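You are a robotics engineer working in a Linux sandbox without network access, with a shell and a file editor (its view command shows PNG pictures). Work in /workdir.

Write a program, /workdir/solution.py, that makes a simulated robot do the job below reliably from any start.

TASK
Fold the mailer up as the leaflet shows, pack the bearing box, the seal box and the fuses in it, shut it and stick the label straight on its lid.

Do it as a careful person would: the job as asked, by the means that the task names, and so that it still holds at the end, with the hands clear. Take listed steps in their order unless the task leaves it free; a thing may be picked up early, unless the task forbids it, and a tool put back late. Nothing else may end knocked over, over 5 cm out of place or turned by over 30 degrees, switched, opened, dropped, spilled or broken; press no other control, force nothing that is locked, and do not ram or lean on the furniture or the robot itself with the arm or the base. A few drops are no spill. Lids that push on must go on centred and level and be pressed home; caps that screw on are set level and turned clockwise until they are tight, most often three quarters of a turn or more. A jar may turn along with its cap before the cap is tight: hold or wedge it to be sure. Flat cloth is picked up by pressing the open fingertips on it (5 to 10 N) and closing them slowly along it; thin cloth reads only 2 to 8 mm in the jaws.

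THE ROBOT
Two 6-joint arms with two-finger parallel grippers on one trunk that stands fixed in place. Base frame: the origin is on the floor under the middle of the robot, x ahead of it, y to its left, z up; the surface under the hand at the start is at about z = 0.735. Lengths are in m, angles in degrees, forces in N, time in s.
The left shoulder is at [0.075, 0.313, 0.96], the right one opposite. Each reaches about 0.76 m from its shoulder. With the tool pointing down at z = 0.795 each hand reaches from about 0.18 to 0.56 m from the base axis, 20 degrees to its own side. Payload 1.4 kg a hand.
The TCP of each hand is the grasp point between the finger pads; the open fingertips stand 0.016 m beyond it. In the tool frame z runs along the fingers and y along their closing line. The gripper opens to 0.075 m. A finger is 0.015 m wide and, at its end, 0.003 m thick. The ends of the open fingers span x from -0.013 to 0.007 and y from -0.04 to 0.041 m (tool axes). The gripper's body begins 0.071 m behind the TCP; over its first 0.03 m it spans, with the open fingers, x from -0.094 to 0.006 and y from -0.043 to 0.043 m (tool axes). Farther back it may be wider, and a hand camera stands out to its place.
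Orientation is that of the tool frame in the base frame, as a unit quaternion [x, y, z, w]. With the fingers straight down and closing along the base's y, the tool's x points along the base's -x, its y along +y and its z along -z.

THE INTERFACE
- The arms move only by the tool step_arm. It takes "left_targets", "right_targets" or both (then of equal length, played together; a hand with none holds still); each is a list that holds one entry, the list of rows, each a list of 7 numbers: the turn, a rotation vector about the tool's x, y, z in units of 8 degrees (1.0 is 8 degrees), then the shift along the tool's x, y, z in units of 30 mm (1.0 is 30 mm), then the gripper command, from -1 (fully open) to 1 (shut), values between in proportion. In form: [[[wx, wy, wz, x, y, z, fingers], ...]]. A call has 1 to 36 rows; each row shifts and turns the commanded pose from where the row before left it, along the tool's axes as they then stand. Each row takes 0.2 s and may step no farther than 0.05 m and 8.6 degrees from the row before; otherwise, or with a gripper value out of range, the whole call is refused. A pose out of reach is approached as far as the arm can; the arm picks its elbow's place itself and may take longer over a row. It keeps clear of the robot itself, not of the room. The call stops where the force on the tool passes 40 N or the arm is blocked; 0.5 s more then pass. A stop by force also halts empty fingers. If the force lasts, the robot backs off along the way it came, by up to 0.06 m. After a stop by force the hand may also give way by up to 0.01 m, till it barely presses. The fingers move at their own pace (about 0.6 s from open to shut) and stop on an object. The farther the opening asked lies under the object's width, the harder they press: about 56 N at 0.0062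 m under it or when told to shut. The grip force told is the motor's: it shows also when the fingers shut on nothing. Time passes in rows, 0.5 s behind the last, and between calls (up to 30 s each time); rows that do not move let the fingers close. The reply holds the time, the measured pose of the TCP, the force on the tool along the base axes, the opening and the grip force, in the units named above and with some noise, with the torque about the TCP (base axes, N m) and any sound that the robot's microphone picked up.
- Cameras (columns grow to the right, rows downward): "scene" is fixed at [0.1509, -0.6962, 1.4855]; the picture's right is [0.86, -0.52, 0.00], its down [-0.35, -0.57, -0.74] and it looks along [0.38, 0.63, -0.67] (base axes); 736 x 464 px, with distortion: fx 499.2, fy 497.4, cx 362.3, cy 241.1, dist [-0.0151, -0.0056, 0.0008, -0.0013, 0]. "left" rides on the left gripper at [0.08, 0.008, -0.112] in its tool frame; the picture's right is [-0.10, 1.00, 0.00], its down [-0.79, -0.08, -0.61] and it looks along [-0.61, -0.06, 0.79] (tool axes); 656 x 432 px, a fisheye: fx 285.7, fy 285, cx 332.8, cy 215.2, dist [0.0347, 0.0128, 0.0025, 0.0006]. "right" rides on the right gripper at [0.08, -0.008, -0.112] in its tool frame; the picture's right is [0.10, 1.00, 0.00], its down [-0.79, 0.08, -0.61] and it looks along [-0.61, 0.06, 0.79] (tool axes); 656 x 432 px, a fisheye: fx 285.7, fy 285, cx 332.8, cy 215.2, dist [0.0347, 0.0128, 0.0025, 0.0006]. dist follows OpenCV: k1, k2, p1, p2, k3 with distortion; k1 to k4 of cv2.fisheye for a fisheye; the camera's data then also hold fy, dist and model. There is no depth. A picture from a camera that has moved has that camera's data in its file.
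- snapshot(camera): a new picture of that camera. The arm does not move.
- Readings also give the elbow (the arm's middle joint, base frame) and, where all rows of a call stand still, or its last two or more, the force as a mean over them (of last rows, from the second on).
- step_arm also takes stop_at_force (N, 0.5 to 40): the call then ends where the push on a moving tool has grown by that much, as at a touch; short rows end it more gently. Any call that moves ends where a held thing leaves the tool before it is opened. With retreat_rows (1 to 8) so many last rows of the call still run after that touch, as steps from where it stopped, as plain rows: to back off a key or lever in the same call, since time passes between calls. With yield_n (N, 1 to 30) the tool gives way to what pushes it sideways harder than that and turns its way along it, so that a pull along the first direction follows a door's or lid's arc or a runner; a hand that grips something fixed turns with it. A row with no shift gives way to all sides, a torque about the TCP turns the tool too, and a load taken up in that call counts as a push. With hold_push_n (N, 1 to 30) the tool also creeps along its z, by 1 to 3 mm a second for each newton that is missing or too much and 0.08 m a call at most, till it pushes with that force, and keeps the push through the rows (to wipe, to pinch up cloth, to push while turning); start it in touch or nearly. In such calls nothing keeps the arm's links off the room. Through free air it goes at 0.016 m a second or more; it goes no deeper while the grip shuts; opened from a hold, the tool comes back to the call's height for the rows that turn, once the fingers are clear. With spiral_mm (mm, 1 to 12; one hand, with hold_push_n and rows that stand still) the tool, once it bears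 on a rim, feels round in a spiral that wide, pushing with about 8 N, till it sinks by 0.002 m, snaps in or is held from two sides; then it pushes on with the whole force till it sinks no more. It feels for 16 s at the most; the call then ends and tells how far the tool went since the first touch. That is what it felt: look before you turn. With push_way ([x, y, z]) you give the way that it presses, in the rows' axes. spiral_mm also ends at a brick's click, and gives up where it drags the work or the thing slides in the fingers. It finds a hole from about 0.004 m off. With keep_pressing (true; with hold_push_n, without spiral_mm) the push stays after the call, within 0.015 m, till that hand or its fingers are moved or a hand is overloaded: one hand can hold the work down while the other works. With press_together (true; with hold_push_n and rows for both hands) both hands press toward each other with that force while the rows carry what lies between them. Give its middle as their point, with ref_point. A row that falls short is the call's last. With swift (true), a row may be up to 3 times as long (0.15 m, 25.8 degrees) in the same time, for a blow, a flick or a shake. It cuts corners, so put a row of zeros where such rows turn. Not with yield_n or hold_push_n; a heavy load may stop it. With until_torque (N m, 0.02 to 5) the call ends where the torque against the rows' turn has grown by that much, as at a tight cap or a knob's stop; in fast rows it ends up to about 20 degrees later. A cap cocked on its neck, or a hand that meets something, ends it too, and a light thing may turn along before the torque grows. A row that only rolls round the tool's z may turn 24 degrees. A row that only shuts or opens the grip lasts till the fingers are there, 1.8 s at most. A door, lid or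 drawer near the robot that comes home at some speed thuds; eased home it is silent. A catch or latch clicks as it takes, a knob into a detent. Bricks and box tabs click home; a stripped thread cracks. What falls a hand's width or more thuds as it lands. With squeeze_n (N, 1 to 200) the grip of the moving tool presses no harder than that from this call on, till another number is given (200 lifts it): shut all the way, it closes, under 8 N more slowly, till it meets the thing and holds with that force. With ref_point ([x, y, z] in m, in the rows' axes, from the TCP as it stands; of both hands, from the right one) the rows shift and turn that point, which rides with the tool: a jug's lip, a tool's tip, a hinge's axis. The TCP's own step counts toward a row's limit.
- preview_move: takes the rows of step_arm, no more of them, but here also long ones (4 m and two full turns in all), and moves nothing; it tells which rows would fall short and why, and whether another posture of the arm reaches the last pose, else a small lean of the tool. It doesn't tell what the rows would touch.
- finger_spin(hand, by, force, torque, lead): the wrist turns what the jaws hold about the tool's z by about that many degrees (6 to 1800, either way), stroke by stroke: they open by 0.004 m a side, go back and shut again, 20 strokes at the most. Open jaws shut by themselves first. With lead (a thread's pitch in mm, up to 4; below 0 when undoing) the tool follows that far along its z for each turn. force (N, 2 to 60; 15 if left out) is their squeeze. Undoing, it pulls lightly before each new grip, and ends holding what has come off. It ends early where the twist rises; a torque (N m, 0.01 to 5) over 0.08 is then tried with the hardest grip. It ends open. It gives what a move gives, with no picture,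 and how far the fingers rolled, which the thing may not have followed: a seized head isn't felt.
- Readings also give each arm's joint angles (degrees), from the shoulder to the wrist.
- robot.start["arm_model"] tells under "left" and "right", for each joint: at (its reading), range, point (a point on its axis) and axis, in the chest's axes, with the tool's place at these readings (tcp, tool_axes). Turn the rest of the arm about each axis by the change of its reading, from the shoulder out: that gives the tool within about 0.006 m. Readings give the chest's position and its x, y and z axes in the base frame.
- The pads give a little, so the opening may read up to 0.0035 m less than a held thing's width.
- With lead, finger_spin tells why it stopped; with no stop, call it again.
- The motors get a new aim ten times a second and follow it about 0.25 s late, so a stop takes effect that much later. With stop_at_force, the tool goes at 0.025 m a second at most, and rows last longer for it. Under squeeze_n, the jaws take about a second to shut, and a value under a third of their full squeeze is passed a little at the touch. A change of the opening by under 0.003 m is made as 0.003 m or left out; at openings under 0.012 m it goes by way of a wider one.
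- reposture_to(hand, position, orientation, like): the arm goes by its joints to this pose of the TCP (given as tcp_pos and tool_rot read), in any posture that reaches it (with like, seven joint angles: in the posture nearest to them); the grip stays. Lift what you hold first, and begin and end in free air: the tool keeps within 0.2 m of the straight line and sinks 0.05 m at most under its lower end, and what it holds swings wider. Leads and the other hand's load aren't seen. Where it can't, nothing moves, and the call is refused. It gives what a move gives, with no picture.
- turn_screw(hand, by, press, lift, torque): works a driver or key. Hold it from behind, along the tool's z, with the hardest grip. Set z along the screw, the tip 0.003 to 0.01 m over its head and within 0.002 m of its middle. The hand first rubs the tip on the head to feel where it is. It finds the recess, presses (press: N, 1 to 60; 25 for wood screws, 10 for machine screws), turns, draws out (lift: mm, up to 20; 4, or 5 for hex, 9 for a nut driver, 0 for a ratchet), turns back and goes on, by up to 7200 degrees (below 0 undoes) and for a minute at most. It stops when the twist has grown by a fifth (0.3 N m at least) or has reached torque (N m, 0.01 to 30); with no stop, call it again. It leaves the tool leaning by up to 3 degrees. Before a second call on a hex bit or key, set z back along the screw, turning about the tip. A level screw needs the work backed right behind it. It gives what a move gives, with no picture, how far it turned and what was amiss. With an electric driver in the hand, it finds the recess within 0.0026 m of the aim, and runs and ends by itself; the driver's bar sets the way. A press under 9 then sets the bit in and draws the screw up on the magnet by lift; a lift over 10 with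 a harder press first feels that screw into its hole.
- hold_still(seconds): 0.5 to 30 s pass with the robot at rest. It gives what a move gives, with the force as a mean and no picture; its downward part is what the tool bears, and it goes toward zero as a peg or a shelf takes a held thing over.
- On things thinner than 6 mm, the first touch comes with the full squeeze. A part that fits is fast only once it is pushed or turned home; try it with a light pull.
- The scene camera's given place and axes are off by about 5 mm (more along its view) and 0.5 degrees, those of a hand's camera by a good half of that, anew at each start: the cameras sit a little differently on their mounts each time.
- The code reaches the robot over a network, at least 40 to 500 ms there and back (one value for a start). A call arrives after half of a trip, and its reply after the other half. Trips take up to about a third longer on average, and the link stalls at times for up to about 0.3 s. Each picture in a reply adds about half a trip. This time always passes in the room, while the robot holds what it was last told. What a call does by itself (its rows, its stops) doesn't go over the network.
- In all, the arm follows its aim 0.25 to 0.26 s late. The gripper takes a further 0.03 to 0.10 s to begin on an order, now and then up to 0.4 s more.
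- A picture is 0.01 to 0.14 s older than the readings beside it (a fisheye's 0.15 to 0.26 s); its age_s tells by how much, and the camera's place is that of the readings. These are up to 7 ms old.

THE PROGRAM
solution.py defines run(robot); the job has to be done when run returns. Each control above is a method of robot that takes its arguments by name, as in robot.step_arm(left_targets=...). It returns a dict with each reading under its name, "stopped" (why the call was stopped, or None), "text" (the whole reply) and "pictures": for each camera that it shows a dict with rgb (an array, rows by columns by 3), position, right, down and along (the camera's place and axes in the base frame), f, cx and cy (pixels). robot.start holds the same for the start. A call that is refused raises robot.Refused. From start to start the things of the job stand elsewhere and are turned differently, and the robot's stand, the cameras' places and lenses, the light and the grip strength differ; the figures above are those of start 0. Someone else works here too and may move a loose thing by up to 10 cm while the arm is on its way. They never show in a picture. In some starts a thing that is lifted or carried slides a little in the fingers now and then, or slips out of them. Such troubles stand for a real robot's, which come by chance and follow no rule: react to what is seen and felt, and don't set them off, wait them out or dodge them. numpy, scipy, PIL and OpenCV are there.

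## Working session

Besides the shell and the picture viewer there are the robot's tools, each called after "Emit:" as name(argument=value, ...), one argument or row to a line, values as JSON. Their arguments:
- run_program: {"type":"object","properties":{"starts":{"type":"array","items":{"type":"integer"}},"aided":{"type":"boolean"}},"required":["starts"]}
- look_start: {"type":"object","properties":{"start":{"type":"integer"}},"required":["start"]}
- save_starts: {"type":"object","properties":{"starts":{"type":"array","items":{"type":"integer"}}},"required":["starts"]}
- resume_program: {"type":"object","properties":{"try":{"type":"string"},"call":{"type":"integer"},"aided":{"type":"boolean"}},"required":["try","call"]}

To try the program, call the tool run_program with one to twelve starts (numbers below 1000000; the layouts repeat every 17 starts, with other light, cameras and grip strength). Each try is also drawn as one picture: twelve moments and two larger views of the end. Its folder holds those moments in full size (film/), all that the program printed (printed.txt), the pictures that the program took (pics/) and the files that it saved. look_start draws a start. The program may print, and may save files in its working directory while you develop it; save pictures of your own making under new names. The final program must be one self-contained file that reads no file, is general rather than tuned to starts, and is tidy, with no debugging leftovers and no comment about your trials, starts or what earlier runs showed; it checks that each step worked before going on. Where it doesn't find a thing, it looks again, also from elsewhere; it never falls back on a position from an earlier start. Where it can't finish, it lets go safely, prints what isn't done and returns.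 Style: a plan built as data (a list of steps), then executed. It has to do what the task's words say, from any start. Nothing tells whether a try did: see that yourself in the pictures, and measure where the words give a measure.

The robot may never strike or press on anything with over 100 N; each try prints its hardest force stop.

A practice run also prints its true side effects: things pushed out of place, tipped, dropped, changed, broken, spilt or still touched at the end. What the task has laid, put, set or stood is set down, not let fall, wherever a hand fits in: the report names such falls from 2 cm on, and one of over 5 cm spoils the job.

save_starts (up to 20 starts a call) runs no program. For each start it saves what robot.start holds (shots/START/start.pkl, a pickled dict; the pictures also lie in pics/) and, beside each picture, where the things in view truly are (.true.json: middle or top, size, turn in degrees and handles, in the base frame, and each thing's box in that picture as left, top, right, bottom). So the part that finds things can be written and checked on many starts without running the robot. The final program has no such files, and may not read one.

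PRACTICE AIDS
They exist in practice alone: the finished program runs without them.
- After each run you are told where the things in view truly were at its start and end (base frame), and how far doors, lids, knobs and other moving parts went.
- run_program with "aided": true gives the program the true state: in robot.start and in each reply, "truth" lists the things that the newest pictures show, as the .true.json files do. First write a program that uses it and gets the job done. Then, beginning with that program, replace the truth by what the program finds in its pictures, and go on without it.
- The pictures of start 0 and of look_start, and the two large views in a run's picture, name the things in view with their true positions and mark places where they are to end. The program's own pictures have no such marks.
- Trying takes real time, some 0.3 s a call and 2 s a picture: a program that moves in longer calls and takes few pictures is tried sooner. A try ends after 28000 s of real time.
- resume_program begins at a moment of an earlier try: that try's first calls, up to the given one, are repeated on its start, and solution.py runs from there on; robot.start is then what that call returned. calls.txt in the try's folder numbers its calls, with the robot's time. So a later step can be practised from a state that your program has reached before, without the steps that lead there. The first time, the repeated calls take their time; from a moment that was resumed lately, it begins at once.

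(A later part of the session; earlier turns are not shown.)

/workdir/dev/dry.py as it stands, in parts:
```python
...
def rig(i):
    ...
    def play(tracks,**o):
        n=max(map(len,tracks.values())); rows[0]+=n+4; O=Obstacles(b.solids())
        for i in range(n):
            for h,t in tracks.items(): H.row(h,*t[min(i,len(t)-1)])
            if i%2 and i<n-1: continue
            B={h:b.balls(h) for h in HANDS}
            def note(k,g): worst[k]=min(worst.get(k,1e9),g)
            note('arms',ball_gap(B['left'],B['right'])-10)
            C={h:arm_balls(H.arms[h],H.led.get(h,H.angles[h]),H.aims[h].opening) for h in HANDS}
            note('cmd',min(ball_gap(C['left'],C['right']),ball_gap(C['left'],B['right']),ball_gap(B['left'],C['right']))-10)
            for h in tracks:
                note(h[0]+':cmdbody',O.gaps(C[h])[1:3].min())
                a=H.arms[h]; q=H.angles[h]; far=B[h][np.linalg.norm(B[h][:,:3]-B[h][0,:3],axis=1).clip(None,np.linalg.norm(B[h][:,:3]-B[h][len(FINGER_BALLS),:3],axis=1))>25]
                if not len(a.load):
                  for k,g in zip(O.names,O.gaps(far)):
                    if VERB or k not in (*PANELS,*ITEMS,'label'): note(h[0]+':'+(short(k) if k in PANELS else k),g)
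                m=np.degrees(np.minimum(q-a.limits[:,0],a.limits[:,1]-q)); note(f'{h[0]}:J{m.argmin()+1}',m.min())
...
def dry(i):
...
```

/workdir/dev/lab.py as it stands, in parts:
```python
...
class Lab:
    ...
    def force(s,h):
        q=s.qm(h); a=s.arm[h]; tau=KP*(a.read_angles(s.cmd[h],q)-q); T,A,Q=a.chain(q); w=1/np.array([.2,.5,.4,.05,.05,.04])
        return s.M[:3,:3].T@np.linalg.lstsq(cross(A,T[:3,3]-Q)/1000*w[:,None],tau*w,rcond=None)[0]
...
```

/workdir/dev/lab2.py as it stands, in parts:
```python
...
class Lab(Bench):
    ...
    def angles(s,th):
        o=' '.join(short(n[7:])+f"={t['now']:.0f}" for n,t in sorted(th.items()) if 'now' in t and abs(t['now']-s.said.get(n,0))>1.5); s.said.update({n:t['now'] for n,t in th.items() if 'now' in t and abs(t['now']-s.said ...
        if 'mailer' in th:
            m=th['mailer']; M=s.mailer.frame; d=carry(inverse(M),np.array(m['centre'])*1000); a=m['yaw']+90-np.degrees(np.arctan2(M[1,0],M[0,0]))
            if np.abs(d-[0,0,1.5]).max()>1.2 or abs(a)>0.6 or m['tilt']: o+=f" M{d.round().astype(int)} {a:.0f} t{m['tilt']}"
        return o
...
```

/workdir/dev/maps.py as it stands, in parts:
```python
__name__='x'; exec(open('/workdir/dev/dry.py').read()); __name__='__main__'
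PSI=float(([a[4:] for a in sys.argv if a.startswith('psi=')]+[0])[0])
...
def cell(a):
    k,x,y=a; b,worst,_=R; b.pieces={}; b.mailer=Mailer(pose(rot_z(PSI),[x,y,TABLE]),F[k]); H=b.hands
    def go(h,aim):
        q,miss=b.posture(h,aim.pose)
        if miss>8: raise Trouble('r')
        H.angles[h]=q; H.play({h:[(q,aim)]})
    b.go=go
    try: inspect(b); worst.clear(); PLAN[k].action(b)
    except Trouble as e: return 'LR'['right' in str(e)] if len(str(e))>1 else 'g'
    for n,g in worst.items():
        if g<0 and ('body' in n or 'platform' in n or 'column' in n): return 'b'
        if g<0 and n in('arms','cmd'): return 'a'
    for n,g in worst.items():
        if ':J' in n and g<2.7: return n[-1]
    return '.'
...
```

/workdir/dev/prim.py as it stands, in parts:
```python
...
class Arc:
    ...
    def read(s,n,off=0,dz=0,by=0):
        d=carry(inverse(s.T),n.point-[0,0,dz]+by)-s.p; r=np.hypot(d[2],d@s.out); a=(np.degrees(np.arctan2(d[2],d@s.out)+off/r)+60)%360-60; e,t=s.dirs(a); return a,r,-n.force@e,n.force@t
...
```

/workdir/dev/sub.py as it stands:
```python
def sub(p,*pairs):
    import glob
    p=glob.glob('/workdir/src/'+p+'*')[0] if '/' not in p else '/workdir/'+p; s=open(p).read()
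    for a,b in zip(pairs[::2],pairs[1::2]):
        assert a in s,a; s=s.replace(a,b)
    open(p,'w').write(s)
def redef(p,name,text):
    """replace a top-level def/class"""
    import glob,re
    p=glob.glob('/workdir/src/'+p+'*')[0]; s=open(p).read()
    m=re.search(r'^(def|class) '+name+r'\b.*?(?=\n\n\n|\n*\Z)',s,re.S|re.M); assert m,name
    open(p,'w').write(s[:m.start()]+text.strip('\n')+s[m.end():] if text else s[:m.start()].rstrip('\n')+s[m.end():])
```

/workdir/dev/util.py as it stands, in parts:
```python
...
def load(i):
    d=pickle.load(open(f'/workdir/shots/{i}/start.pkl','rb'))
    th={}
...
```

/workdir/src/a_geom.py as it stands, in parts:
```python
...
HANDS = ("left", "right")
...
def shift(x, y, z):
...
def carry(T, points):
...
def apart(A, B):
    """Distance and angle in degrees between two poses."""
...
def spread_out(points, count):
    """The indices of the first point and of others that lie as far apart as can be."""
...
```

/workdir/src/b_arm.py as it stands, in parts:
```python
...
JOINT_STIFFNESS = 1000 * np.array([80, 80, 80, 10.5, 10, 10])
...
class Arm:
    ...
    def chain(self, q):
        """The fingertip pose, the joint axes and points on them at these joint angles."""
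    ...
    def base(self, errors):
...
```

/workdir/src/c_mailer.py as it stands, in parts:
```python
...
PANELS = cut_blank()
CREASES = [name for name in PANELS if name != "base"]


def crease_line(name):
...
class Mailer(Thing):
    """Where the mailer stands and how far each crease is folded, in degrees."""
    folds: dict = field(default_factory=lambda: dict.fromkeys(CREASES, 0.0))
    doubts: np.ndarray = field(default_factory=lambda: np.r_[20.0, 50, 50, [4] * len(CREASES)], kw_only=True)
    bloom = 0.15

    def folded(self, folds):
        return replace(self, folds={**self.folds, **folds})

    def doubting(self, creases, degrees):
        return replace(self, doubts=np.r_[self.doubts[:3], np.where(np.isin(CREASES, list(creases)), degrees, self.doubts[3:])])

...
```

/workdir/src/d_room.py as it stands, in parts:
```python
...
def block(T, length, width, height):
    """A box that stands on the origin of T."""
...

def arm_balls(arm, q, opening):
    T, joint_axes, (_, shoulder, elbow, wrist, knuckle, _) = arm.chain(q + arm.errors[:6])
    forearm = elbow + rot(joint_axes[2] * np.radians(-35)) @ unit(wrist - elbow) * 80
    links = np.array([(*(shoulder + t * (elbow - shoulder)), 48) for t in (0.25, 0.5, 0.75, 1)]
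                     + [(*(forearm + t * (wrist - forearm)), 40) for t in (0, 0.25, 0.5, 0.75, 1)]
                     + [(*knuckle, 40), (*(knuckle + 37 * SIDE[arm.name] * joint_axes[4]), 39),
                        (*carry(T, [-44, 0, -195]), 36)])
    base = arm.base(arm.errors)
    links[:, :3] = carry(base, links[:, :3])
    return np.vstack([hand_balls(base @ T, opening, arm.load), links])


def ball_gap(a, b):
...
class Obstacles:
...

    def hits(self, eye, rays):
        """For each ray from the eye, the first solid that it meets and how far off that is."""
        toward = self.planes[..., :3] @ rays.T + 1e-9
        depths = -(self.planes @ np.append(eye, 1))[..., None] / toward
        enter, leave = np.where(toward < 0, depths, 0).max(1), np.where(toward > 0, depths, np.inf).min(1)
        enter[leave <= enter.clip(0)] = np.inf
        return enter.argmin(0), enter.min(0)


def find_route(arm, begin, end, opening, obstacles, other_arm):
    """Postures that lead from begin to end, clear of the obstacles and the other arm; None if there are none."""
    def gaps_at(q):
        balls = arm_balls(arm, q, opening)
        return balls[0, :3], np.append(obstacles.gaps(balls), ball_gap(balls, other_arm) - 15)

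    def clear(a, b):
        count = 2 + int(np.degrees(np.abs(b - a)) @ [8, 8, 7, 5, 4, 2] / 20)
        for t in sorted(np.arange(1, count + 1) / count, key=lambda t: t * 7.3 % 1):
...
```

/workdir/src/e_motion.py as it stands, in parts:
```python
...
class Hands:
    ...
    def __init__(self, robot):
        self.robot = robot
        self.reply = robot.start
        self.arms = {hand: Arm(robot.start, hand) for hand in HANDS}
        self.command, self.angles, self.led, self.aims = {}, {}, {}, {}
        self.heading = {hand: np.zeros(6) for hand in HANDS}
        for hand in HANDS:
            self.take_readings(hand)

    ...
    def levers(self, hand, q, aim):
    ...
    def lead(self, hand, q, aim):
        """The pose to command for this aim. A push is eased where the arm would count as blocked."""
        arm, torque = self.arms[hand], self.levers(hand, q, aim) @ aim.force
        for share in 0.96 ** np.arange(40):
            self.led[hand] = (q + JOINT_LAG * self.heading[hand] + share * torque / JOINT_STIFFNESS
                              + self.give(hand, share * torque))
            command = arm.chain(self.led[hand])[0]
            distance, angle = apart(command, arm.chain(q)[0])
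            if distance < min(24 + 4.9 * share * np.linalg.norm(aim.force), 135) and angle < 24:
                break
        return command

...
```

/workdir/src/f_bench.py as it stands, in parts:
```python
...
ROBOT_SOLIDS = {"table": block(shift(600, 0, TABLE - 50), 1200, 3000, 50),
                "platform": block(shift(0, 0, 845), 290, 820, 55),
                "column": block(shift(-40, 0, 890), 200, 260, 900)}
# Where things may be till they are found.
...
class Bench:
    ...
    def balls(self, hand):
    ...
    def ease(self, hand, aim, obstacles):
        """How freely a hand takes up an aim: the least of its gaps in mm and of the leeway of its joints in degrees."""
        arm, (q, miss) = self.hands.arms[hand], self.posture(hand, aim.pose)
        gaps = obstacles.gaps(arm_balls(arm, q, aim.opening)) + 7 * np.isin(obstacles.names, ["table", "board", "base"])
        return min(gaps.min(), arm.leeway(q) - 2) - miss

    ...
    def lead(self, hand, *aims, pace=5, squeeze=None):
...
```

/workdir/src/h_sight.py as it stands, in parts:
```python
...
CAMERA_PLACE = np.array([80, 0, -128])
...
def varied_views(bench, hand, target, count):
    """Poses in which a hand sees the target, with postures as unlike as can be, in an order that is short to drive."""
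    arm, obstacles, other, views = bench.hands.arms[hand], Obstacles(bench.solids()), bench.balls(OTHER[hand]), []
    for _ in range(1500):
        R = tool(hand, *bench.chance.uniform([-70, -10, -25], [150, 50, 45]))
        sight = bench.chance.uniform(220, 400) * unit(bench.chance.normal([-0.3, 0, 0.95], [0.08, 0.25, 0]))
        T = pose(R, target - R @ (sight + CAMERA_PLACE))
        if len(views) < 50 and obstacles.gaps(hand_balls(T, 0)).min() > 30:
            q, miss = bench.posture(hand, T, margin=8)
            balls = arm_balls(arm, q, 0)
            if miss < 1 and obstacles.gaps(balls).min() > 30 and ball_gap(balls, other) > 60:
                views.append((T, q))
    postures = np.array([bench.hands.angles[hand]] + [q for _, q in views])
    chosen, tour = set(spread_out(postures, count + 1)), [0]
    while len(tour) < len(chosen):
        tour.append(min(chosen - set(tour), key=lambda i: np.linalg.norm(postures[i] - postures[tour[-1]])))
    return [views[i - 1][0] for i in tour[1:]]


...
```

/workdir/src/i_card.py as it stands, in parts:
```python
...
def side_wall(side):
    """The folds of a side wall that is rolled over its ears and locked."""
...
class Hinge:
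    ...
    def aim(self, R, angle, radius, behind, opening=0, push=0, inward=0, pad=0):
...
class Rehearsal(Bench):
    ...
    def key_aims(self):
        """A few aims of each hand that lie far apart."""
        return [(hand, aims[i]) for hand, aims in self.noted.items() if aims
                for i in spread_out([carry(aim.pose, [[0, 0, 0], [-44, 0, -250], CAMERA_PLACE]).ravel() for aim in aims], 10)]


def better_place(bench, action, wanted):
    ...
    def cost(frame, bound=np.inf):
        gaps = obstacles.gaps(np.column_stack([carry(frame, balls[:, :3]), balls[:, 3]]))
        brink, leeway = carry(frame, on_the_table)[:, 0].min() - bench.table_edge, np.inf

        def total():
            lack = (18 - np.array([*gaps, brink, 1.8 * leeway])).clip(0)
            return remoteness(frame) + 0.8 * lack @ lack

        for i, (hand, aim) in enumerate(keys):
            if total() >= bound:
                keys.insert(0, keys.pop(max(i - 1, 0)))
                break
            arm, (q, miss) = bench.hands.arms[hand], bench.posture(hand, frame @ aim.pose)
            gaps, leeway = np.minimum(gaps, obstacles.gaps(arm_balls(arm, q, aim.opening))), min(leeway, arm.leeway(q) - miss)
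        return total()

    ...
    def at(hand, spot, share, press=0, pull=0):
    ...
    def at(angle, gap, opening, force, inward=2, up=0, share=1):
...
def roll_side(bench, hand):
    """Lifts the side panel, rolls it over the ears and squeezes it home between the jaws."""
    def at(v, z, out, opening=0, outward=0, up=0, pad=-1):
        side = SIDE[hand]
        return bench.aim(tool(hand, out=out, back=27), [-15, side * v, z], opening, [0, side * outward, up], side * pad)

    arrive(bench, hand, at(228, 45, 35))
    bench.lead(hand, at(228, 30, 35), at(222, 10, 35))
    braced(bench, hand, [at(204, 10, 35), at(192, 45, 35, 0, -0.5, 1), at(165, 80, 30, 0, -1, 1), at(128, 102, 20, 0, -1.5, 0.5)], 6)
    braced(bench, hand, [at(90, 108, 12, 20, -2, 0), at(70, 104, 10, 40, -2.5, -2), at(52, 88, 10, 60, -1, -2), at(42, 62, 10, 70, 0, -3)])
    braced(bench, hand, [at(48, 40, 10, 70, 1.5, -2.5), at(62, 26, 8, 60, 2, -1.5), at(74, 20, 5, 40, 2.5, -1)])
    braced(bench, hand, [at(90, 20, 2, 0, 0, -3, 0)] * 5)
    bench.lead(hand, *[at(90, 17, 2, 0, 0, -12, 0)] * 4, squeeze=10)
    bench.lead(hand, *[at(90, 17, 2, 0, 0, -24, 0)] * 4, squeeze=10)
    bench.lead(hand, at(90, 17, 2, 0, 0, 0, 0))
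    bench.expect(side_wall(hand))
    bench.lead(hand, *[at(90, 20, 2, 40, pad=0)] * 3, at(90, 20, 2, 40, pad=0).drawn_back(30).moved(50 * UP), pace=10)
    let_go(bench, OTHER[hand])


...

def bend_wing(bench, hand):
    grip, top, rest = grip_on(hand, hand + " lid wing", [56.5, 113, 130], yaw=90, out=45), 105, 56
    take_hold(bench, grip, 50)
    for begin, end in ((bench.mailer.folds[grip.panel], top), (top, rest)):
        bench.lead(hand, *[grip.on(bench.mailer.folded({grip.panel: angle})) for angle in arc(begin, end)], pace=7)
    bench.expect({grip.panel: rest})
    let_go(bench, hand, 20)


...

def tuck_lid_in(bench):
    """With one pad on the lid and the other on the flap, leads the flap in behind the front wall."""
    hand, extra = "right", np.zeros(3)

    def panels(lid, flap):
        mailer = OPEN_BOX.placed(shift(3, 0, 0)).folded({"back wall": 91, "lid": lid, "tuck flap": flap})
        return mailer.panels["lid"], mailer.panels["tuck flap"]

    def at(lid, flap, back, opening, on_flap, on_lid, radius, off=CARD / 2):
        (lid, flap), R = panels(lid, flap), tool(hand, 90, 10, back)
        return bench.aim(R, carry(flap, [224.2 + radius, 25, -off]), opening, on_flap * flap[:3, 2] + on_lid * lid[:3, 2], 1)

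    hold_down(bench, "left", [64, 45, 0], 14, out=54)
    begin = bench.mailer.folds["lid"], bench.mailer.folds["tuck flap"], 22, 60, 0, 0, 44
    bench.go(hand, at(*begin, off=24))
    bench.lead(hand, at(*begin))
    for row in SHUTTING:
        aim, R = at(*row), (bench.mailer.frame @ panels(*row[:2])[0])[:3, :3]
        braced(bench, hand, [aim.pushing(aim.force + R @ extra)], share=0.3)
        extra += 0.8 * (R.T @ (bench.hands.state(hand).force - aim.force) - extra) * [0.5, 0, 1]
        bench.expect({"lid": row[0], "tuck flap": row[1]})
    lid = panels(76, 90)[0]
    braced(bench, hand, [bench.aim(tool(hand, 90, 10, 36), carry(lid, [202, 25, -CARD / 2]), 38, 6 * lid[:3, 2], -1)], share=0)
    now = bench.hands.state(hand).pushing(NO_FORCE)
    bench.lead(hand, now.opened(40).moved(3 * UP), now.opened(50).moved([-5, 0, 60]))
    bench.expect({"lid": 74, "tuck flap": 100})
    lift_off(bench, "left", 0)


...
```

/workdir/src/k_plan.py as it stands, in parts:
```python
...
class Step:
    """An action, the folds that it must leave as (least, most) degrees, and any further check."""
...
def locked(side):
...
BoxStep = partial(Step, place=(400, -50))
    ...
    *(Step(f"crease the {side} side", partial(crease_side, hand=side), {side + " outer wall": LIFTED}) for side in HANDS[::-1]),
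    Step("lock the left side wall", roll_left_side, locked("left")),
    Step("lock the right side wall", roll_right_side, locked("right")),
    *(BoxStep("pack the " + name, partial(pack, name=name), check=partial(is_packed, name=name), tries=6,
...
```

```bash
cd /workdir
cat > tmp/p.py <<'E'
import sys; sys.path.insert(0,'dev')
from sub import *
sub('d_','''def arm_balls(arm, q, opening):
    T, joint_axes, (_, shoulder, elbow, wrist, knuckle, _) = arm.chain(q + arm.errors[:6])''','''def arm_balls(arm, q, opening, as_read=False):
    errors = 0 * arm.errors if as_read else arm.errors
    T, joint_axes, (_, shoulder, elbow, wrist, knuckle, _) = arm.chain(q + errors[:6])''',
'(wrist - forearm)), 40)','(wrist - forearm)), 45)','base = arm.base(arm.errors)','base = arm.base(errors)',
'''    def hits(self''','''    def arm_gaps(self, arm, q, opening):
        return np.append(self.gaps(arm_balls(arm, q, opening)), body_gap(arm, q, opening))

    def hits(self''',
'''def find_route(''','''KEEP_OUT = Obstacles({"platform": block(shift(0, 0, 794), 320, 820, 64)})


def body_gap(arm, q, opening):
    """How far the arm stays from the robot's body by the robot's own reckoning, which cuts short any move that touches."""
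    return KEEP_OUT.gaps(arm_balls(arm, q, opening, as_read=True))[0]


def find_route(''',
'np.append(obstacles.gaps(balls), ball_gap(balls, other_arm) - 15)','np.r_[obstacles.gaps(balls), ball_gap(balls, other_arm) - 15, body_gap(arm, q, opening)]')
sub('f_','''"platform": block(shift(0, 0, 845), 290, 820, 55),
                "column": block(shift(-40, 0, 890), 200, 260, 900)}''','''"platform": block(shift(0, 0, 800), 296, 820, 52),
                "column": block(shift(-60, 0, 850), 200, 260, 900)}''',
'''gaps = obstacles.gaps(arm_balls(arm, q, aim.opening)) + 7 * np.isin(obstacles.names, ["table", "board", "base"])''',
'''gaps = obstacles.arm_gaps(arm, q, aim.opening) + 7 * np.isin([*obstacles.names, "body"], ["table", "board", "base"])''')
sub('e_','self.command, self.angles, self.led, self.aims = {}, {}, {}, {}','self.command, self.angles, self.led, self.aims = {}, {}, {}, {}',
'''A push is eased where the arm would count as blocked."""''','''A push is eased where the arm would count as blocked or as meeting the body."""''',
'''            if distance < min(24 + 4.9 * share * np.linalg.norm(aim.force), 135) and angle < 24:
''','''            if not aim.force.any() or (distance < min(24 + 4.9 * share * np.linalg.norm(aim.force), 135) and angle < 24
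                                       and body_gap(arm, self.led[hand], aim.opening) > 5):
''')
sub('h_','''            balls = arm_balls(arm, q, 0)
            if miss < 1 and obstacles.gaps(balls).min() > 30 and ball_gap(balls, other) > 60:''','''            if miss < 1 and obstacles.arm_gaps(arm, q, 0).min() > 30 and ball_gap(arm_balls(arm, q, 0), other) > 60:''')
sub('i_','''            gaps, leeway = np.minimum(gaps, obstacles.gaps(arm_balls(arm, q, aim.opening))), min(leeway, arm.leeway(q) - miss)
''','''            pushing = q + bench.hands.levers(hand, q, aim) @ aim.force / JOINT_STIFFNESS
            gaps = np.minimum(gaps, [*obstacles.gaps(arm_balls(arm, q, aim.opening)), body_gap(arm, pushing, aim.opening)])
            leeway = min(leeway, arm.leeway(q) - miss)
''','''gaps = obstacles.gaps(np.column_stack([carry(frame, balls[:, :3]), balls[:, 3]]))''','''gaps = np.append(obstacles.gaps(np.column_stack([carry(frame, balls[:, :3]), balls[:, 3]])), np.inf)''',
'''        """A few aims of each hand that lie far apart."""
        return [(hand, aims[i]) for hand, aims in self.noted.items() if aims
                for i in spread_out([carry(aim.pose, [[0, 0, 0], [-44, 0, -250], CAMERA_PLACE]).ravel() for aim in aims], 10)]''',
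'''        """A few aims of each hand that differ most."""
        marks = [[0, 0, 0], [-44, 0, -250], CAMERA_PLACE]
        return [(hand, aims[i]) for hand, aims in self.noted.items() if aims
                for i in spread_out([np.append(carry(aim.pose, marks), 10 * aim.force) for aim in aims], 10)]''')
sub('dev/dry.py',"O.gaps(C[h])[1:3].min())","body_gap(H.arms[h],H.angles[h]+H.levers(h,H.angles[h],H.aims[h])@H.aims[h].force/JOINT_STIFFNESS,H.aims[h].opening)-4)")
E
python tmp/p.py; export OMP_NUM_THREADS=1 OPENBLAS_NUM_THREADS=1; time python dev/maps.py 0 1 4 5 6 10 11 18
```

```text
Traceback (most recent call last):
  File "/workdir/dev/maps.py", line 5, in <module>
    F.append(b.mailer.folds); s.action(b); inspect(b); s.is_done(b)
                              ~~~~~~~~^^^
  File "/workdir/src/i_card.py", line 454, in fold_tuck_flap
    play([(a, np.interp(a, [40, top - 10], [0, tilt]), min(a / 10, 1)) for a in arc(mailer.folds["tuck flap"], top)], 5)
    ~~~~^^^^^^^^^^^^^^^^^^^^^^^^^^^^^^^^^^^^^^^^^^^^^^^^^^^^^^^^^^^^^^^^^^^^^^^^^^^^^^^^^^^^^^^^^^^^^^^^^^^^^^^^^^^^^^^^
  File "/workdir/src/i_card.py", line 448, in play
    bench.hands.move(
    ~~~~~~~~~~~~~~~~^
  File "/workdir/src/e_motion.py", line 146, in move
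    raise Trouble(f"the {hand} hand cannot reach its aim")
x.Trouble: the right hand cannot reach its aim

real	0m10.759s
user	0m10.615s
sys	0m0.055s
```

```bash
cd /workdir && sed -i 's/    F.append(b.mailer.folds); s.action(b); inspect(b); s.is_done(b)/    F.append(b.mailer.folds); b.mailer=Rehearsal(b,s.rehearsal or s.action).mailer/; s/PLAN\[k\].action(b)/(PLAN[k].rehearsal or PLAN[k].action)(b)/' dev/maps.py; export OMP_NUM_THREADS=1 OPENBLAS_NUM_THREADS=1; time python dev/maps.py 0 1 4 5 6 10 11 12 17 18
```

```text
y 100..-230 by 30; 0            1            4            5            6            10           11           12           17           18          
475                RRRRRRRRRRRR ......gggggg gggggggggggg gggggggggggg ......3LLLLL gggggg.....L ............ .........LLL .......ggggg ggggg...gggg
460                RRRRRRRRRRRR .......ggggg gggggggggggg gggggggggggg .......LLLLL gggg3....... ............ .........LLL ........gggg ggggg....ggg
445                RRRRRRRRRRRR ........gggg gggggggggggg gggggggggggg ........LLLL ggg......... ............ ..........LL ........4ggg gggg......gg
430                RRRRRRRRR44. .........ggg gggggggggggg gggggggggggg ........LLLL gg.......... ............ ..........LL .........ggg gggg.......g
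415                RRRRRRRR.... .........ggg gggggggg.... gggggggg4... .........LLL gg.......... ............ ..........LL .........ggg ggg.........
400                RRRRRR4..... ..........gg gggggg...... gggggg...... .........LLL g........... .........bb. ..........LL .........4gg ggg.........
385                RRRRR4...... ...........g gggg........ gggg4....... .........LLL bbbbbbb..... .bbbbbbbbbbb ..........LL .....4444.gg gg..........
370                RRRR........ ...........g ggg......... ggg4........ ..........LL bbbbbbbbbbb. bbbbbbbbbbbb ..........LL ....4RRRR4gg gg..........
355                RRR4........ ............ gg.......... gg.......... ..........LL bbbbbbbbbbbb bbbbbbbbbbbb ...........L ...4RRRRRRgg g..........3
340                RR4......... ............ g........... g4.......... ..........Lg bbbbbbbbRRRb bbbbbbbbbbbb bbbbbbbbbbbL ..4RRRRRRRgg g..........R
325                RR......bbbb bbbbbbbbbbbb g........bbb g........... bbbbbb...6gg bbbbbbbRRRRR bbbbbbbbbbbb bbbbbbbbbbbL ..RRRRRRRRgg g.b........R
310                Rbbbbbbbbbbb bbbbbbbbbbbb .bbbbbbbbbbb ...bbbbbbRRR bbbbbbbbbggg bbbbbbRRRRRR baaabbbbbbbb bbbbbbbbbbbL .4RRRRRRRRRg gbbbbbbbbbbR
real	3m34.771s
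user	6m40.605s
sys	0m0.114s
```

```bash
cd /workdir && cat > tmp/p.py <<'E'
import sys; sys.path.insert(0,'dev')
from sub import *
sub('i_','''    bench.lead(hand, *[at(90, 17, 2, 0, 0, -12, 0)] * 4, squeeze=10)
    bench.lead(hand, *[at(90, 17, 2, 0, 0, -24, 0)] * 4, squeeze=10)
''','''    bench.lead(hand, *[at(90, 17, 2, 0, 0, -10, 0)] * 5, squeeze=9)
    bench.lead(hand, *[at(90, 17, 2, 0, 0, -20, 0)] * 5, squeeze=9)
''')
sub('k_','    Step("lock the left','    BoxStep("lock the left','    Step("lock the right','    BoxStep("lock the right')
E
python tmp/p.py; python mk.py 057 10 last=11
```

```text
057_start0 200
```

Emit:
resume_program(
  try="057_start0",
  call=200,
  aided=true,
)

```text
start 0: the program ran to its end; ended at 618 s after 62 calls; force stops 0; side effects: none; picture: runs/061_start0/film.png
truly, at the start (base frame, m): mailer middle [0.364, -0.08, 0.736], turned -92.0 degrees; bearing box middle [0.63, 0.273, 0.753], turned 65.0 degrees; mailer inside top [0.368, -0.08, 0.738], turned -92.0 degrees; seal box middle [0.562, 0.324, 0.758], turned 54.0 degrees; fuses middle [0.493, 0.375, 0.755], turned 64.0 degrees; label middle [0.409, -0.417, 0.81], turned -79.0 degrees; mailer front wall middle [0.279, -0.077, 0.736], turned to 0.0 degrees (shut 90.0, open 0.0); mailer right front ear middle [0.276, -0.192, 0.736], turned to -0.0 degrees (shut 90.0, open 0.0); mailer right outer wall middle [0.36, -0.202, 0.736], turned to -0.0 degrees (shut 90.0, open 0.0); mailer right wall top middle [0.358, -0.235, 0.736], turned to 0.0 degrees (shut 90.0, open 0.0); mailer back wall middle [0.449, -0.083, 0.736], turned to -0.0 degrees (shut 90.0, open 0.0); mailer right inner wall middle [0.357, -0.267, 0.736], turned to 0.0 degrees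 (shut 90.0, open 0.0); mailer right back ear middle [0.444, -0.198, 0.736], turned to 0.0 degrees (shut 90.0, open 0.0); mailer left front ear middle [0.283, 0.038, 0.736], turned to -0.0 degrees (shut 90.0, open 0.0); mailer left outer wall middle [0.368, 0.042, 0.736], turned to -0.0 degrees (shut 90.0, open 0.0); mailer left wall top middle [0.369, 0.075, 0.736], turned to 0.0 degrees (shut 90.0, open 0.0)
truly, at the end (base frame, m): mailer middle [0.401, -0.035, 0.736], turned -91.0 degrees; bearing box middle [0.63, 0.273, 0.753], turned 65.0 degrees; mailer inside top [0.405, -0.035, 0.738], turned -91.0 degrees; seal box middle [0.562, 0.324, 0.758], turned 54.0 degrees; fuses middle [0.493, 0.375, 0.755], turned 64.0 degrees; label middle [0.409, -0.417, 0.81], turned -79.0 degrees; mailer right lid wing middle [0.458, -0.139, 0.85], turned to 0.1 degrees (shut 90.0, open 0.0); label feeder middle [0.451, -0.409, 0.772], turned -79.0 degrees; mailer left lid wing middle [0.461, 0.067, 0.85], turned to -1.1 degrees (shut 90.0, open 0.0); mailer right wall top middle [0.4, -0.126, 0.795], turned to 83.0 degrees (shut 90.0, open 0.0); mailer left wall top middle [0.402, 0.055, 0.795], turned to 80.5 degrees (shut 90.0, open 0.0); mailer right outer wall middle [0.4, -0.129, 0.766], turned to 89.5 degrees (shut 90.0, open 0.0); mailer left outer wall middle [0.402, 0.058, 0.766], turned to 89.6 degrees (shut 90.0, open 0.0); mailer right inner wall middle [0.4, -0.122, 0.767], turned to 96.2 degrees (shut 90.0, open 0.0); mailer left inner wall middle [0.402, 0.051, 0.767], turned to 98.7 degrees (shut 90.0, open 0.0); spares board middle [0.562, 0.324, 0.739], turned 61.0 degrees
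truly, parts that move: mailer front wall turns from 90 (shut) to 0 (open) degrees: 0 at the start, 0 to 89 on the way, 89 at the end; mailer right front ear turns from 90 (shut) to 0 (open) degrees: -0 at the start, -0 to 89.5 on the way, 89.5 at the end; mailer right outer wall turns from 90 (shut) to 0 (open) degrees: -0 at the start, -0 to 89.9 on the way, 89.5 at the end; mailer right wall top turns from 90 (shut) to 0 (open) degrees: 0 at the start, 0 to 98.1 on the way, 83 at the end; mailer back wall turns from 90 (shut) to 0 (open) degrees: -0 at the start, -0 to 90.2 on the way, 89 at the end; mailer right inner wall turns from 90 (shut) to 0 (open) degrees: 0 at the start, 0 to 110 on the way, 96.2 at the end; mailer right back ear turns from 90 (shut) to 0 (open) degrees: 0 at the start, 0 to 90.1 on the way, 89.5 at the end; mailer left front ear turns from 90 (shut) to 0 (open) degrees: -0 at the start, -0 to 90.2 on the way, 89.5 at the end
reached all cpu 5
```

```bash
cd /workdir && ./lg 061 | cut -c1-700; ./lg 061 10 | sed 's/ rwt=[^ ]*//' | head -32
```

```text
== 061_start0
 glance[202] liw=0(5) lwt=1(-6) insp[210] liw=0(6) rwt=1(-4) lwt=1(-6) glance[212] rwt=1(-4) glance[216] liw=0(7) rwt=1(-5) lwt=1(-6) >>[223] heard: click, click insp[231] liw=98(116) rwt=1(-5) lwt=81(66) lfe=90(96) #10[231] @399,-60,-1 low=90 lwt=81 liw=98 glance[233] liw=98(117) lwt=81(66) insp[241] liw=98(119) rwt=1(-5) lwt=81(63) glance[243] liw=98(119) lwt=81(62) lfe=90(97) glance[247] M-3,-2,0 liw=99(118) rwt=1(-3) lwt=81(65) low=90(98) lfe=90(97) >>[254] heard: click, click insp[262] riw=96(72) liw=99(117) rwt=83(68) lwt=80(64) rfe=90(81) lfe=90(97) #11[262] @403,-34,-1 row=90 rwt=83 riw=96 

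0
  [201] l-66,63,85 d-1,0,2 F0,1,1 w29.9 go liw=0(5) lwt=1(-6)
glance[202] liw=0(5) lwt=1(-6)
  [203] l-62,37,41 d-2,-3,2 F0,1,1 w2.5 close_on_card liw=0(5) lwt=1(-6)
  [204] l-13,39,40 d-4,-2,1 F0,1,1 w2.5 pull_mailer M46,2,1 liw=0(5) lwt=1(-6)
  [205] l-65,61,82 d-3,0,-0 F0,1,1 w26.3 let_go M-5,0,0 liw=0(5) lwt=1(-6)
  [206] r-31,-262,177 d-1,3,2 F0,0,-0 w0.0 go M-5,0,0 liw=0(5) lwt=1(-6)
  [207] l-31,264,175 d-1,-1,0 F0,1,1 w0.0 go M-5,0,0 liw=0(5) lwt=1(-6)
insp[210] liw=0(6) lwt=1(-6)
  [211] r71,-88,92 d1,1,5 F0,0,-6 w40.0 go
glance[212]
  [213] r67,-88,36 d-1,1,-0 F0,0,0 w2.2 close_on_card
  [214] r30,-92,29 d-4,3,-1 F3,0,-8 w2.2 raise_back_wall M-6,3,-1 liw=0(6) row=13(19) rbe=77(90) bw=90(34)
  [215] l-15,225,45 d0,-3,0 F-1,2,2 w0.0 go M-6,3,-1 liw=0(6) lwt=1(-6) row=13(19)
glance[216] liw=0(7) lwt=1(-6)
  [217] l-15,222,11 d0,0,1 F0,0,-1 w0.0 roll_side liw=0(7) lwt=1(-6)
  [218] l-16,123,106 d-1,-5,4 F0,-1,-0 w0.0 r36,-93,29 d-4,2,-1 F3,1,-10 w2.2 roll_side lwt=7(-6) row=11(16) lfe=86(80)
  [219] l-19,42,60 d-4,0,-2 F0,1,-1 w70.2 r37,-94,29 d-3,1,-1 F2,0,-8 w2.2 roll_side M-8,-2,4 liw=14(7) lwt=86(-6) row=11(16) low=88(15) lfe=90(80)
  [220] l-14,75,22 d1,1,2 F0,2,-1 w40.0 r37,-93,29 d-4,2,-1 F2,-1,-7 w2.2 roll_side M-5,2,1 liw=75(7) lwt=89(-6) row=11(16) low=89(15) lfe=89(80)
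  [221] l-13,94,22 d2,4,2 F-1,0,-3 w8.6 r35,-90,29 d-5,5,-1 F3,0,-8 w2.2 roll_side M-4,5,0 liw=109(7) lwt=71(-6) row=11(16) low=90(15) lfe=90(80)
  [222] l-13,92,21 d2,2,4 F0,-1,-12 w9.4 roll_side M-4,5,0 liw=107(7) lwt=73(-6) row=11(16) low=90(15) lfe=90(80)
>[223] heard: click, click
  [223] l-17,92,14 d-2,2,-3 F-1,0,-19 w9.4 roll_side M-4,5,0 liw=99(7) lwt=82(-6) row=11(16) low=90(15) lfe=90(80)
  [224] l-13,95,15 d2,5,-2 F-2,0,2 w9.4 roll_side M-4,5,0 liw=99(7) lwt=82(-6) row=11(16) low=90(15) lfe=90(80)
  [225] l-29,93,98 d-1,2,2 F0,0,1 w40.3 roll_side M-4,5,0 row=11(16)
  [226] r12,-98,69 d1,3,5 F3,1,-3 w25.9 let_go M-4,4,0 row=11(16)
  [227] l-32,264,178 d-1,0,3 F0,0,-1 w0.7 go M-4,4,0 row=11(16)
  [228] r-18,-263,178 d0,3,3 F0,0,-0 w0.0 go M-4,4,0 row=11(16)
insp[231] liw=98(116) lwt=81(66) lfe=90(96)
0[231] @399,-60,-1 low=90 lwt=81 liw=98 
```

```bash
cd /workdir
cat > tmp/p.py <<'E'
import sys; sys.path.insert(0,'dev')
from sub import *
sub('c_','np.r_[20.0, 50, 50, [4] * len(CREASES)]','np.r_[20.0, 50, 50, FOLD_DOUBTS]','''CREASES = [name for name in PANELS if name != "base"]
''','''CREASES = [name for name in PANELS if name != "base"]
FOLD_DOUBTS = [0.3 if "wall top" in name else 4 for name in CREASES]
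''')
redef('k_','locked','')
sub('k_','''    BoxStep("lock the left side wall", roll_left_side, locked("left")),
    BoxStep("lock the right side wall", roll_right_side, locked("right")),
''','''    BoxStep("lock the left side wall", roll_left_side, {"left outer wall": (78, 110)}, partial(is_locked, side="left")),
    BoxStep("lock the right side wall", roll_right_side, {"right outer wall": (78, 110)}, partial(is_locked, side="right")),
''')
sub('i_','''def bend_wing(''','''def is_locked(bench, side):
    """A side wall that stays up has its tabs in their slots, and its folds cannot change any more."""
    bench.mailer = bench.mailer.folded(side_wall(side)).doubting(side_wall(side), 0.3)
    return True


def bend_wing(''')
E
python tmp/p.py; python - <<'E'
import pickle
exec(open('/workdir/dev/env.py').read())
f='runs/061_start0/rec.pkl'; R=pickle.load(open(f,'rb')); m=R['states']['end']['mailer'][1]
M=Mailer(**m)
for s in HANDS: M=M.folded(side_wall(s)).doubting(side_wall(s),0.3)
m.update(folds=M.folds,doubts=M.doubts); pickle.dump(R,open(f,'wb'))
E
python mk.py 061 12 end
```

```text
061_start0 262
```

Emit:
resume_program(
  try="061_start0",
  call=262,
  aided=true,
)

```text
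start 0: the program ran to its end; ended at 1033 s after 165 calls; force stops 0; side effects: pk mailer is still touched; pk mailer flap is still touched; pk fuses does not stay where it was left; pk mailer does not stay where it was left; pk seal does not stay where it was left; pk bearing does not stay where it was left; picture: runs/062_start0/film.png
truly, at the start (base frame, m): mailer middle [0.364, -0.08, 0.736], turned -92.0 degrees; bearing box middle [0.63, 0.273, 0.753], turned 65.0 degrees; mailer inside top [0.368, -0.08, 0.738], turned -92.0 degrees; seal box middle [0.562, 0.324, 0.758], turned 54.0 degrees; fuses middle [0.493, 0.375, 0.755], turned 64.0 degrees; label middle [0.409, -0.417, 0.81], turned -79.0 degrees; mailer front wall middle [0.279, -0.077, 0.736], turned to 0.0 degrees (shut 90.0, open 0.0); mailer right front ear middle [0.276, -0.192, 0.736], turned to -0.0 degrees (shut 90.0, open 0.0); mailer right outer wall middle [0.36, -0.202, 0.736], turned to -0.0 degrees (shut 90.0, open 0.0); mailer right wall top middle [0.358, -0.235, 0.736], turned to 0.0 degrees (shut 90.0, open 0.0); mailer back wall middle [0.449, -0.083, 0.736], turned to -0.0 degrees (shut 90.0, open 0.0); mailer right inner wall middle [0.357, -0.267, 0.736], turned to 0.0 degrees (shut 90.0, open 0.0); mailer right back ear middle [0.444, -0.198, 0.736], turned to 0.0 degrees (shut 90.0, open 0.0); mailer left front ear middle [0.283, 0.038, 0.736], turned to -0.0 degrees (shut 90.0, open 0.0); mailer left outer wall middle [0.368, 0.042, 0.736], turned to -0.0 degrees (shut 90.0, open 0.0); mailer left wall top middle [0.369, 0.075, 0.736], turned to 0.0 degrees (shut 90.0, open 0.0)
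truly, at the end (base frame, m): mailer middle [0.183, -0.267, 0.814], turned -105.0 degrees; mailer inside top [0.185, -0.268, 0.81], turned -105.0 degrees; label middle [0.409, -0.417, 0.81], turned -79.0 degrees; mailer tuck flap middle [0.249, -0.264, 0.886], turned to 41.5 degrees (shut 90.0, open 0.0); mailer front wall middle [0.211, -0.258, 0.87], turned to 89.5 degrees (shut 90.0, open 0.0); mailer lid middle [0.251, -0.285, 0.814], turned to 80.5 degrees (shut 90.0, open 0.0); mailer left lid wing middle [0.251, -0.202, 0.796], turned to 90.2 degrees (shut 90.0, open 0.0); mailer left outer wall middle [0.235, -0.187, 0.792], turned to 90.4 degrees (shut 90.0, open 0.0); mailer right front ear middle [0.188, -0.349, 0.87], turned to 89.5 degrees (shut 90.0, open 0.0); mailer right lid wing middle [0.21, -0.355, 0.839], turned to 90.3 degrees (shut 90.0, open 0.0); mailer right inner wall middle [0.191, -0.355, 0.839], turned to 96.0 degrees (shut 90.0, open 0.0); mailer right wall top middle [0.218, -0.365, 0.841], turned to 83.2 degrees (shut 90.0, open 0.0); mailer right outer wall middle [0.189, -0.361, 0.84], turned to 89.5 degrees (shut 90.0, open 0.0); mailer back wall middle [0.212, -0.289, 0.76], turned to 87.5 degrees (shut 90.0, open 0.0); spares board middle [0.562, 0.324, 0.739], turned 61.0 degrees; label feeder middle [0.451, -0.409, 0.772], turned -79.0 degrees
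truly, parts that move: mailer front wall turns from 90 (shut) to 0 (open) degrees: 0 at the start, 0 to 91.2 on the way, 89.5 at the end; mailer right front ear turns from 90 (shut) to 0 (open) degrees: -0 at the start, -0 to 89.5 on the way, 89.5 at the end; mailer right outer wall turns from 90 (shut) to 0 (open) degrees: -0 at the start, -0 to 89.9 on the way, 89.5 at the end; mailer right wall top turns from 90 (shut) to 0 (open) degrees: 0 at the start, 0 to 98.1 on the way, 83.2 at the end; mailer back wall turns from 90 (shut) to 0 (open) degrees: -0 at the start, -0 to 91.3 on the way, 87.5 at the end; mailer right inner wall turns from 90 (shut) to 0 (open) degrees: 0 at the start, 0 to 110 on the way, 96 at the end; mailer right back ear turns from 90 (shut) to 0 (open) degrees: 0 at the start, 0 to 90.1 on the way, 89.5 at the end; mailer left front ear turns from 90 (shut) to 0 (open) degrees: -0 at the start, -0 to 90.2 on the way, 89.5 at the end
reached 18 cpu 17
```

```bash
cd /workdir && ./lg 062 | cut -c1-2500
```

```text
== 062_start0
 saw[265] bb:-5,-3,0,-1 saw[267] bb:-4,-1,0,0 glance[272] l=-0(4) saw[283] bb:-3,1,0,2 #12[283] @403,-35,-1 bb@0,43,11,0 t0 saw[286] sb:-4,4,0,0 glance[293] llw=-1(4) l=-0(4) saw[304] sb:-3,-5,0,1 #13[304] @403,-35,-1 sb@22,-27,16,89 t0 saw[307] f:-4,4,0,-0 saw[309] f:-3,2,0,0 glance[314] M-3,-3,0 l=-0(4) insp[322] M-3,-1,-0 saw[340] f:0,3,0,-0 #14[340] @404,-35,-1 f@-24,-31,13,-2 t0 glance[346] llw=-1(4) #15[360] @405,-35,-1 rlw=91 glance[366] M-3,2,1 rlw=90(85) insp[380] llw=90(98) #16[380] @403,-36,-2 llw=90 glance[382] llw=90(98) glance[386] llw=90(99) insp[396] M-3,-1,1 llw=90(102) #17[396] @405,-37,-2 tf=49 >>[427] right hand out of reach, approached as far as the arm can: row 15 (row 15: the arm would meet the robot's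 body; short by 0.006 m a insp[427] M-215,-237,-13 t86 llw=90(102) tf=42(100) l=80(74) # STOPPED a place was out of reach 
```

```bash
cd /workdir && ./lg 062 18 | sed 's/ llw=[^ ]*//; s/tuck_lid_in//' | head -34; ./lg 062 15 | sed -n 5,16p
```

```text
8
  [397] l70,43,27 d6,-2,7 F0,0,-1 w0.0 go M-3,-1,1
  [398] l67,45,1 d3,0,1 F0,0,-14 w0.0 hold_down M-3,-1,1
  [399] r40,27,215 d0,2,-2 F0,0,1 w60.5 go M-3,-1,1
  [400] r25,25,199 d-1,0,-1 F0,0,1 w60.5  M-3,-1,1
  [401] r4,27,171 d1,2,1 F0,0,-2 w57.2 l67,45,1 d3,0,1 F0,0,-14 w0.0  M-3,-1,1 tf=78(49) l=12(-0)
  [402] r11,27,162 d2,2,5 F1,0,-4 w47.5 l66,43,1 d2,-2,1 F-1,1,-14 w0.0  M-3,-1,1 tf=103(85)
  [403] r3,27,151 d4,2,5 F0,0,-4 w37.1 l66,44,1 d2,-1,1 F-1,0,-14 w0.0  M-3,-1,1 tf=118(105) l=16(6)
  [404] r-21,27,122 d1,2,-3 F0,-1,-3 w37.4 l66,44,1 d2,-1,1 F-1,0,-14 w0.0  M-3,-1,1 tf=122(112) l=28(14)
  [405] r-35,28,102 d1,3,-0 F0,-1,-2 w37.8 l66,44,1 d2,-1,1 F-1,1,-14 w0.0  M-3,-1,1 tf=121(114) l=42(30)
  [406] r-39,26,86 d3,1,4 F1,0,-3 w37.8 l66,44,1 d2,-1,1 F-1,0,-14 w0.0  M-3,-1,1 tf=120(114) l=52(46)
  [407] r-43,27,75 d3,2,4 F2,0,-4 w35.3 l66,44,1 d2,-1,1 F-1,0,-14 w0.0 
  [408] r-48,27,67 d1,2,-0 F1,-1,-3 w35.3 l65,43,1 d1,-2,1 F-1,1,-14 w0.0 
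  [409] r-25,27,84 d1,2,2 F-1,0,-6 w37.4 l65,44,1 d1,-1,1 F0,0,-14 w0.0  tf=101(108) l=74(69)
  [410] r-27,26,146 d-1,-1,-2 F0,0,1 w49.7  tf=103(108)
  [411] l64,43,4 d0,-2,4 F0,0,-0 w0.0 lift_off tf=70(100) l=39(74)
  [412] r-15,-265,169 d3,0,-6 F-1,-1,2 w1.8 go M-102,-116,-77 t62 tf=16(100) l=25(74)
  [413] l-32,267,176 d2,3,1 F0,-1,-2 w0.0 go M-102,-116,-78 t62 tf=15(100) l=25(74)
  [417] l125,201,77 d0,0,3 F0,0,-1 w0.0 go M-102,-117,-78 t62 tf=15(100) l=25(74)
  [420] l-151,82,212 d-2,2,2 F-1,0,1 w0.0 go M-102,-117,-78 t62 tf=15(100) l=25(74)
  [423] l-34,266,174 d-1,2,-1 F0,0,-0 w0.0 go M-101,-117,-78 t62 tf=15(100) l=25(74)
  [424] r-131,-180,160 d14,19,13 F-1,-4,0 w1.8 go M-178,-273,30 t82 tf=55(100) l=58(74)
>[427] right hand out of reach, approached as far as the arm can: row 15 (row 15: the arm would meet the robot's body; short by 0.006 m a
  [427] r-153,-198,160 d0,0,-0 F1,0,-1 w8.6 go M-215,-237,-13 t86 tf=42(100) l=80(74)
insp[427] M-215,-237,-13 t86 tf=42(100) l=80(74)
STOPPED a place was out of reach
  [345] r57,-140,169 d-2,1,-1 F1,0,-1 w50.0 go
glance[346] llw=-1(4)
  [347] r58,-111,126 d0,2,-4 F0,-1,1 w2.2 close_on_card
  [348] r30,-79,130 d2,-5,-0 F-2,1,3 w2.2 bend_wing M-2,-2,-1 t2 rlw=104(0)
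  [349] r35,-101,130 d2,-2,-1 F-2,-1,2 w2.2 bend_wing rlw=55(0)
  [350] r11,-113,170 d-2,1,-1 F0,0,0 w20.2 let_go llw=-1(4)
  [351] r42,-133,137 d0,2,-0 F0,0,-0 w58.0 go llw=-1(4)
  [352] r37,-55,127 d7,4,3 F1,1,-1 w58.3 fold_wing rlw=145(56)
  [353] r50,-49,123 d0,-2,-0 F-1,0,0 w7.6 fold_wing rlw=172(56)
  [354] r16,-125,140 d-2,0,-2 F0,0,-0 w65.9 fold_wing rlw=91(56)
  [355] l-57,75,82 d0,0,3 F0,-1,-1 w25.9 let_go rlw=91(95) llw=-1(4)
  [356] r-22,-265,172 d-1,0,-3 F0,0,0 w0.0 go llw=-1(4)
```

```bash
cd /workdir && grep -v "^ *$" runs/048*/printed.txt | cut -c1-200 | tail -16; grep -h -A16 "^def shut" dev/prim.py | cut -c1-300
```

```text
[20] snap  M[-2  0  1] 1 t0
[21] shut(66, 112) r[-47 24 74] d[-1 -1 3] F[2.8 -0. -2.6] l=61 M[-2 0 1] 1 t0
[22] snap  M[-2  0  1] 1 t0
[23] shut(69, 108) r[-49 23 67] d[0 -2 0] F[3. -0. -4.] l=66 tf=113 M[-2 0 1] 1 t0
[24] snap  M[-2  0  1] 1 t0
[25] lid r[-27 24 84] d[-1 -1 2] F[-0.8 0.1 -7. ] fw=88 l=74 tf=100 M[-2 0 2] 1 t1
[29] snap rfe=90 row=90 M[-4  0  1] 2 t0
[34] snap 
[36] press r[-47 -1 57] d[-5 -1 -4] F[0.3 -0.3 -0.8] l=91 tf=88
[37] snap 
[38] press r[-47 -1 57] d[-5 -1 -4] F[0.2 -0.3 -3.9]
[39] snap 
[40] press r[-47 -1 57] d[-5 -1 -4] F[0.1 -0.3 -10. ]
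[41] snap 
[45] snap 
[49] snap 
def shut(b,h='right',V=25):
    H=b.hands; backstop(b,OTHER[h]); t0=b.mailer.folds['tuck flap']; F=b.mailer.frame; extra=np.zeros(3)
    def frames(l,t): m=b.mailer.folded({'back wall':91,'lid':l,'tuck flap':t}); return shift(3,0,0)@inverse(F)@m.panels['lid'],shift(3,0,0)@inverse(F)@m.panels['tuck flap']
    def at(l,t,back,w,Ft,Fl,r,off=3):
        L,P=frames(l,t); R=tool(h,yaw=90,out=10,back=back)
        return b.aim(R,carry(P,[224.2+r,V,1.5-off]),w,Ft*P[:3,2]+Fl*L[:3,2],-np.sign(R[0,1]))
    def on_lid(l,back,w,Fl,a=22,off=3):
        L,P=frames(l,90); R=tool(h,yaw=90,out=10,back=back)
        return b.aim(R,carry(L,[224.2-a,V,1.5-off]),w,Fl*L[:3,2],np.sign(R[0,1]))
    b.go(h,at(0,t0,22,60,0,0,44,25)); H.move(pace=5,**{h:at(0,t0,22,60,0,0,44)})
    for row in ((6,85,22,56,2.8,0,42),(6,105,22,48,4.4,0,38),(14,112,22,37,5.5,2,37),(30,114,28,36,6,3.5,37),(46,114,40,36,6,3.8,35),(58,114,48,36,6.5,3.8,34),(66,112,48,36,6.5,3.8,31),(69,108,48,36,6.5,3.8,30)):
        a=at(*row); R=F[:3,:3]@frames(*row[:2])[0][:3,:3]
        braced(b,h,[a._replace(force=a.force+R@extra)],share=0.3); extra+=0.8*(R.T@(H.state(h).force-a.force)-extra)*[0.5,0,1]
        b.expect({'lid':row[0],'tuck flap':row[1]}); b.show(f'shut{row[:2]}',h); b.snap('scene',sync=False)
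    braced(b,h,[on_lid(76,36,38,6)],share=0); b.show('lid',h)
    n=H.state(h)._replace(force=NO_FORCE,opening=40); H.move(pace=5,**{h:[n.moved([0,0,3]),n.moved([-5,0,60])._replace(opening=50)]}); b.expect({'lid':74,'tuck flap':100}); b.snap()
def press_lid(b,h='right'):
```

```bash
cd /workdir && grep -h -A12 "^def flatten" dev/prim.py | cut -c1-300 | head -9; grep -h "lw=" runs/042*/printed.txt | cut -c1-200 | tail -12
```

```text
def flatten(b,h):
    H=b.hands; name=h+' lid wing'; A=Arc(b,name,178); R=tool(h,yaw=90,out=55,back=-3); pad=-np.sign(R[0,1]); a0=b.mailer.folds[name]
    def at(a,T,w=58,r=36): return A.aim(R,a,r,3,w,0,T,pad)
    first=at(a0-22,0); b.go(h,first._replace(pose=first.pose@shift(0,0,-25)))
    H.move(pace=5,**{h:[first]+[at(a,3.4*min(1,(a-a0)/40)) for a in np.linspace(a0,135,9)]}); b.show('slid',h)
    H.move(pace=5,squeeze=25,**{h:[at(150,2,32),at(172,0,0),at(172,0,0),at(172,0,0)]}); b.show('flat',h); b.expect({name:95}); last=at(70,0,66,44)
    H.move(pace=5,**{h:[at(150,1,32),at(125,1,50),at(100,0,58),last,last._replace(pose=last.pose@shift(0,0,-30))]})
def backstop(b,h): hold(b,h,u=64,v=SIDE[h]*45,z=0,yaw=0,out=54,back=0,N=14); b.show('stop',h)
def tuck(b,h='right',top=108,tilt=29,out=50):
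[3] snap bw=86 fw=90 lfe=90 liw=98 lwt=81 rbe=90 riw=99 rlw=83 row=90 rwt=80
[6] clamp l[-58 50 42] d[-1 0 3] F[0.3 -0.5 -12.5] w2.5 bw=89 lbe=90 llw=94 low=90
[8] slid r[50 -56 131] d[11 2 6] F[0.7 1.9 -1. ] l=-4 rlw=154
[9] flat r[55 -48 127] d[-3 -1 4] F[0.2 0.8 -0.9] w6.8 l=-1 rlw=172
[15] snap rlw=96
```

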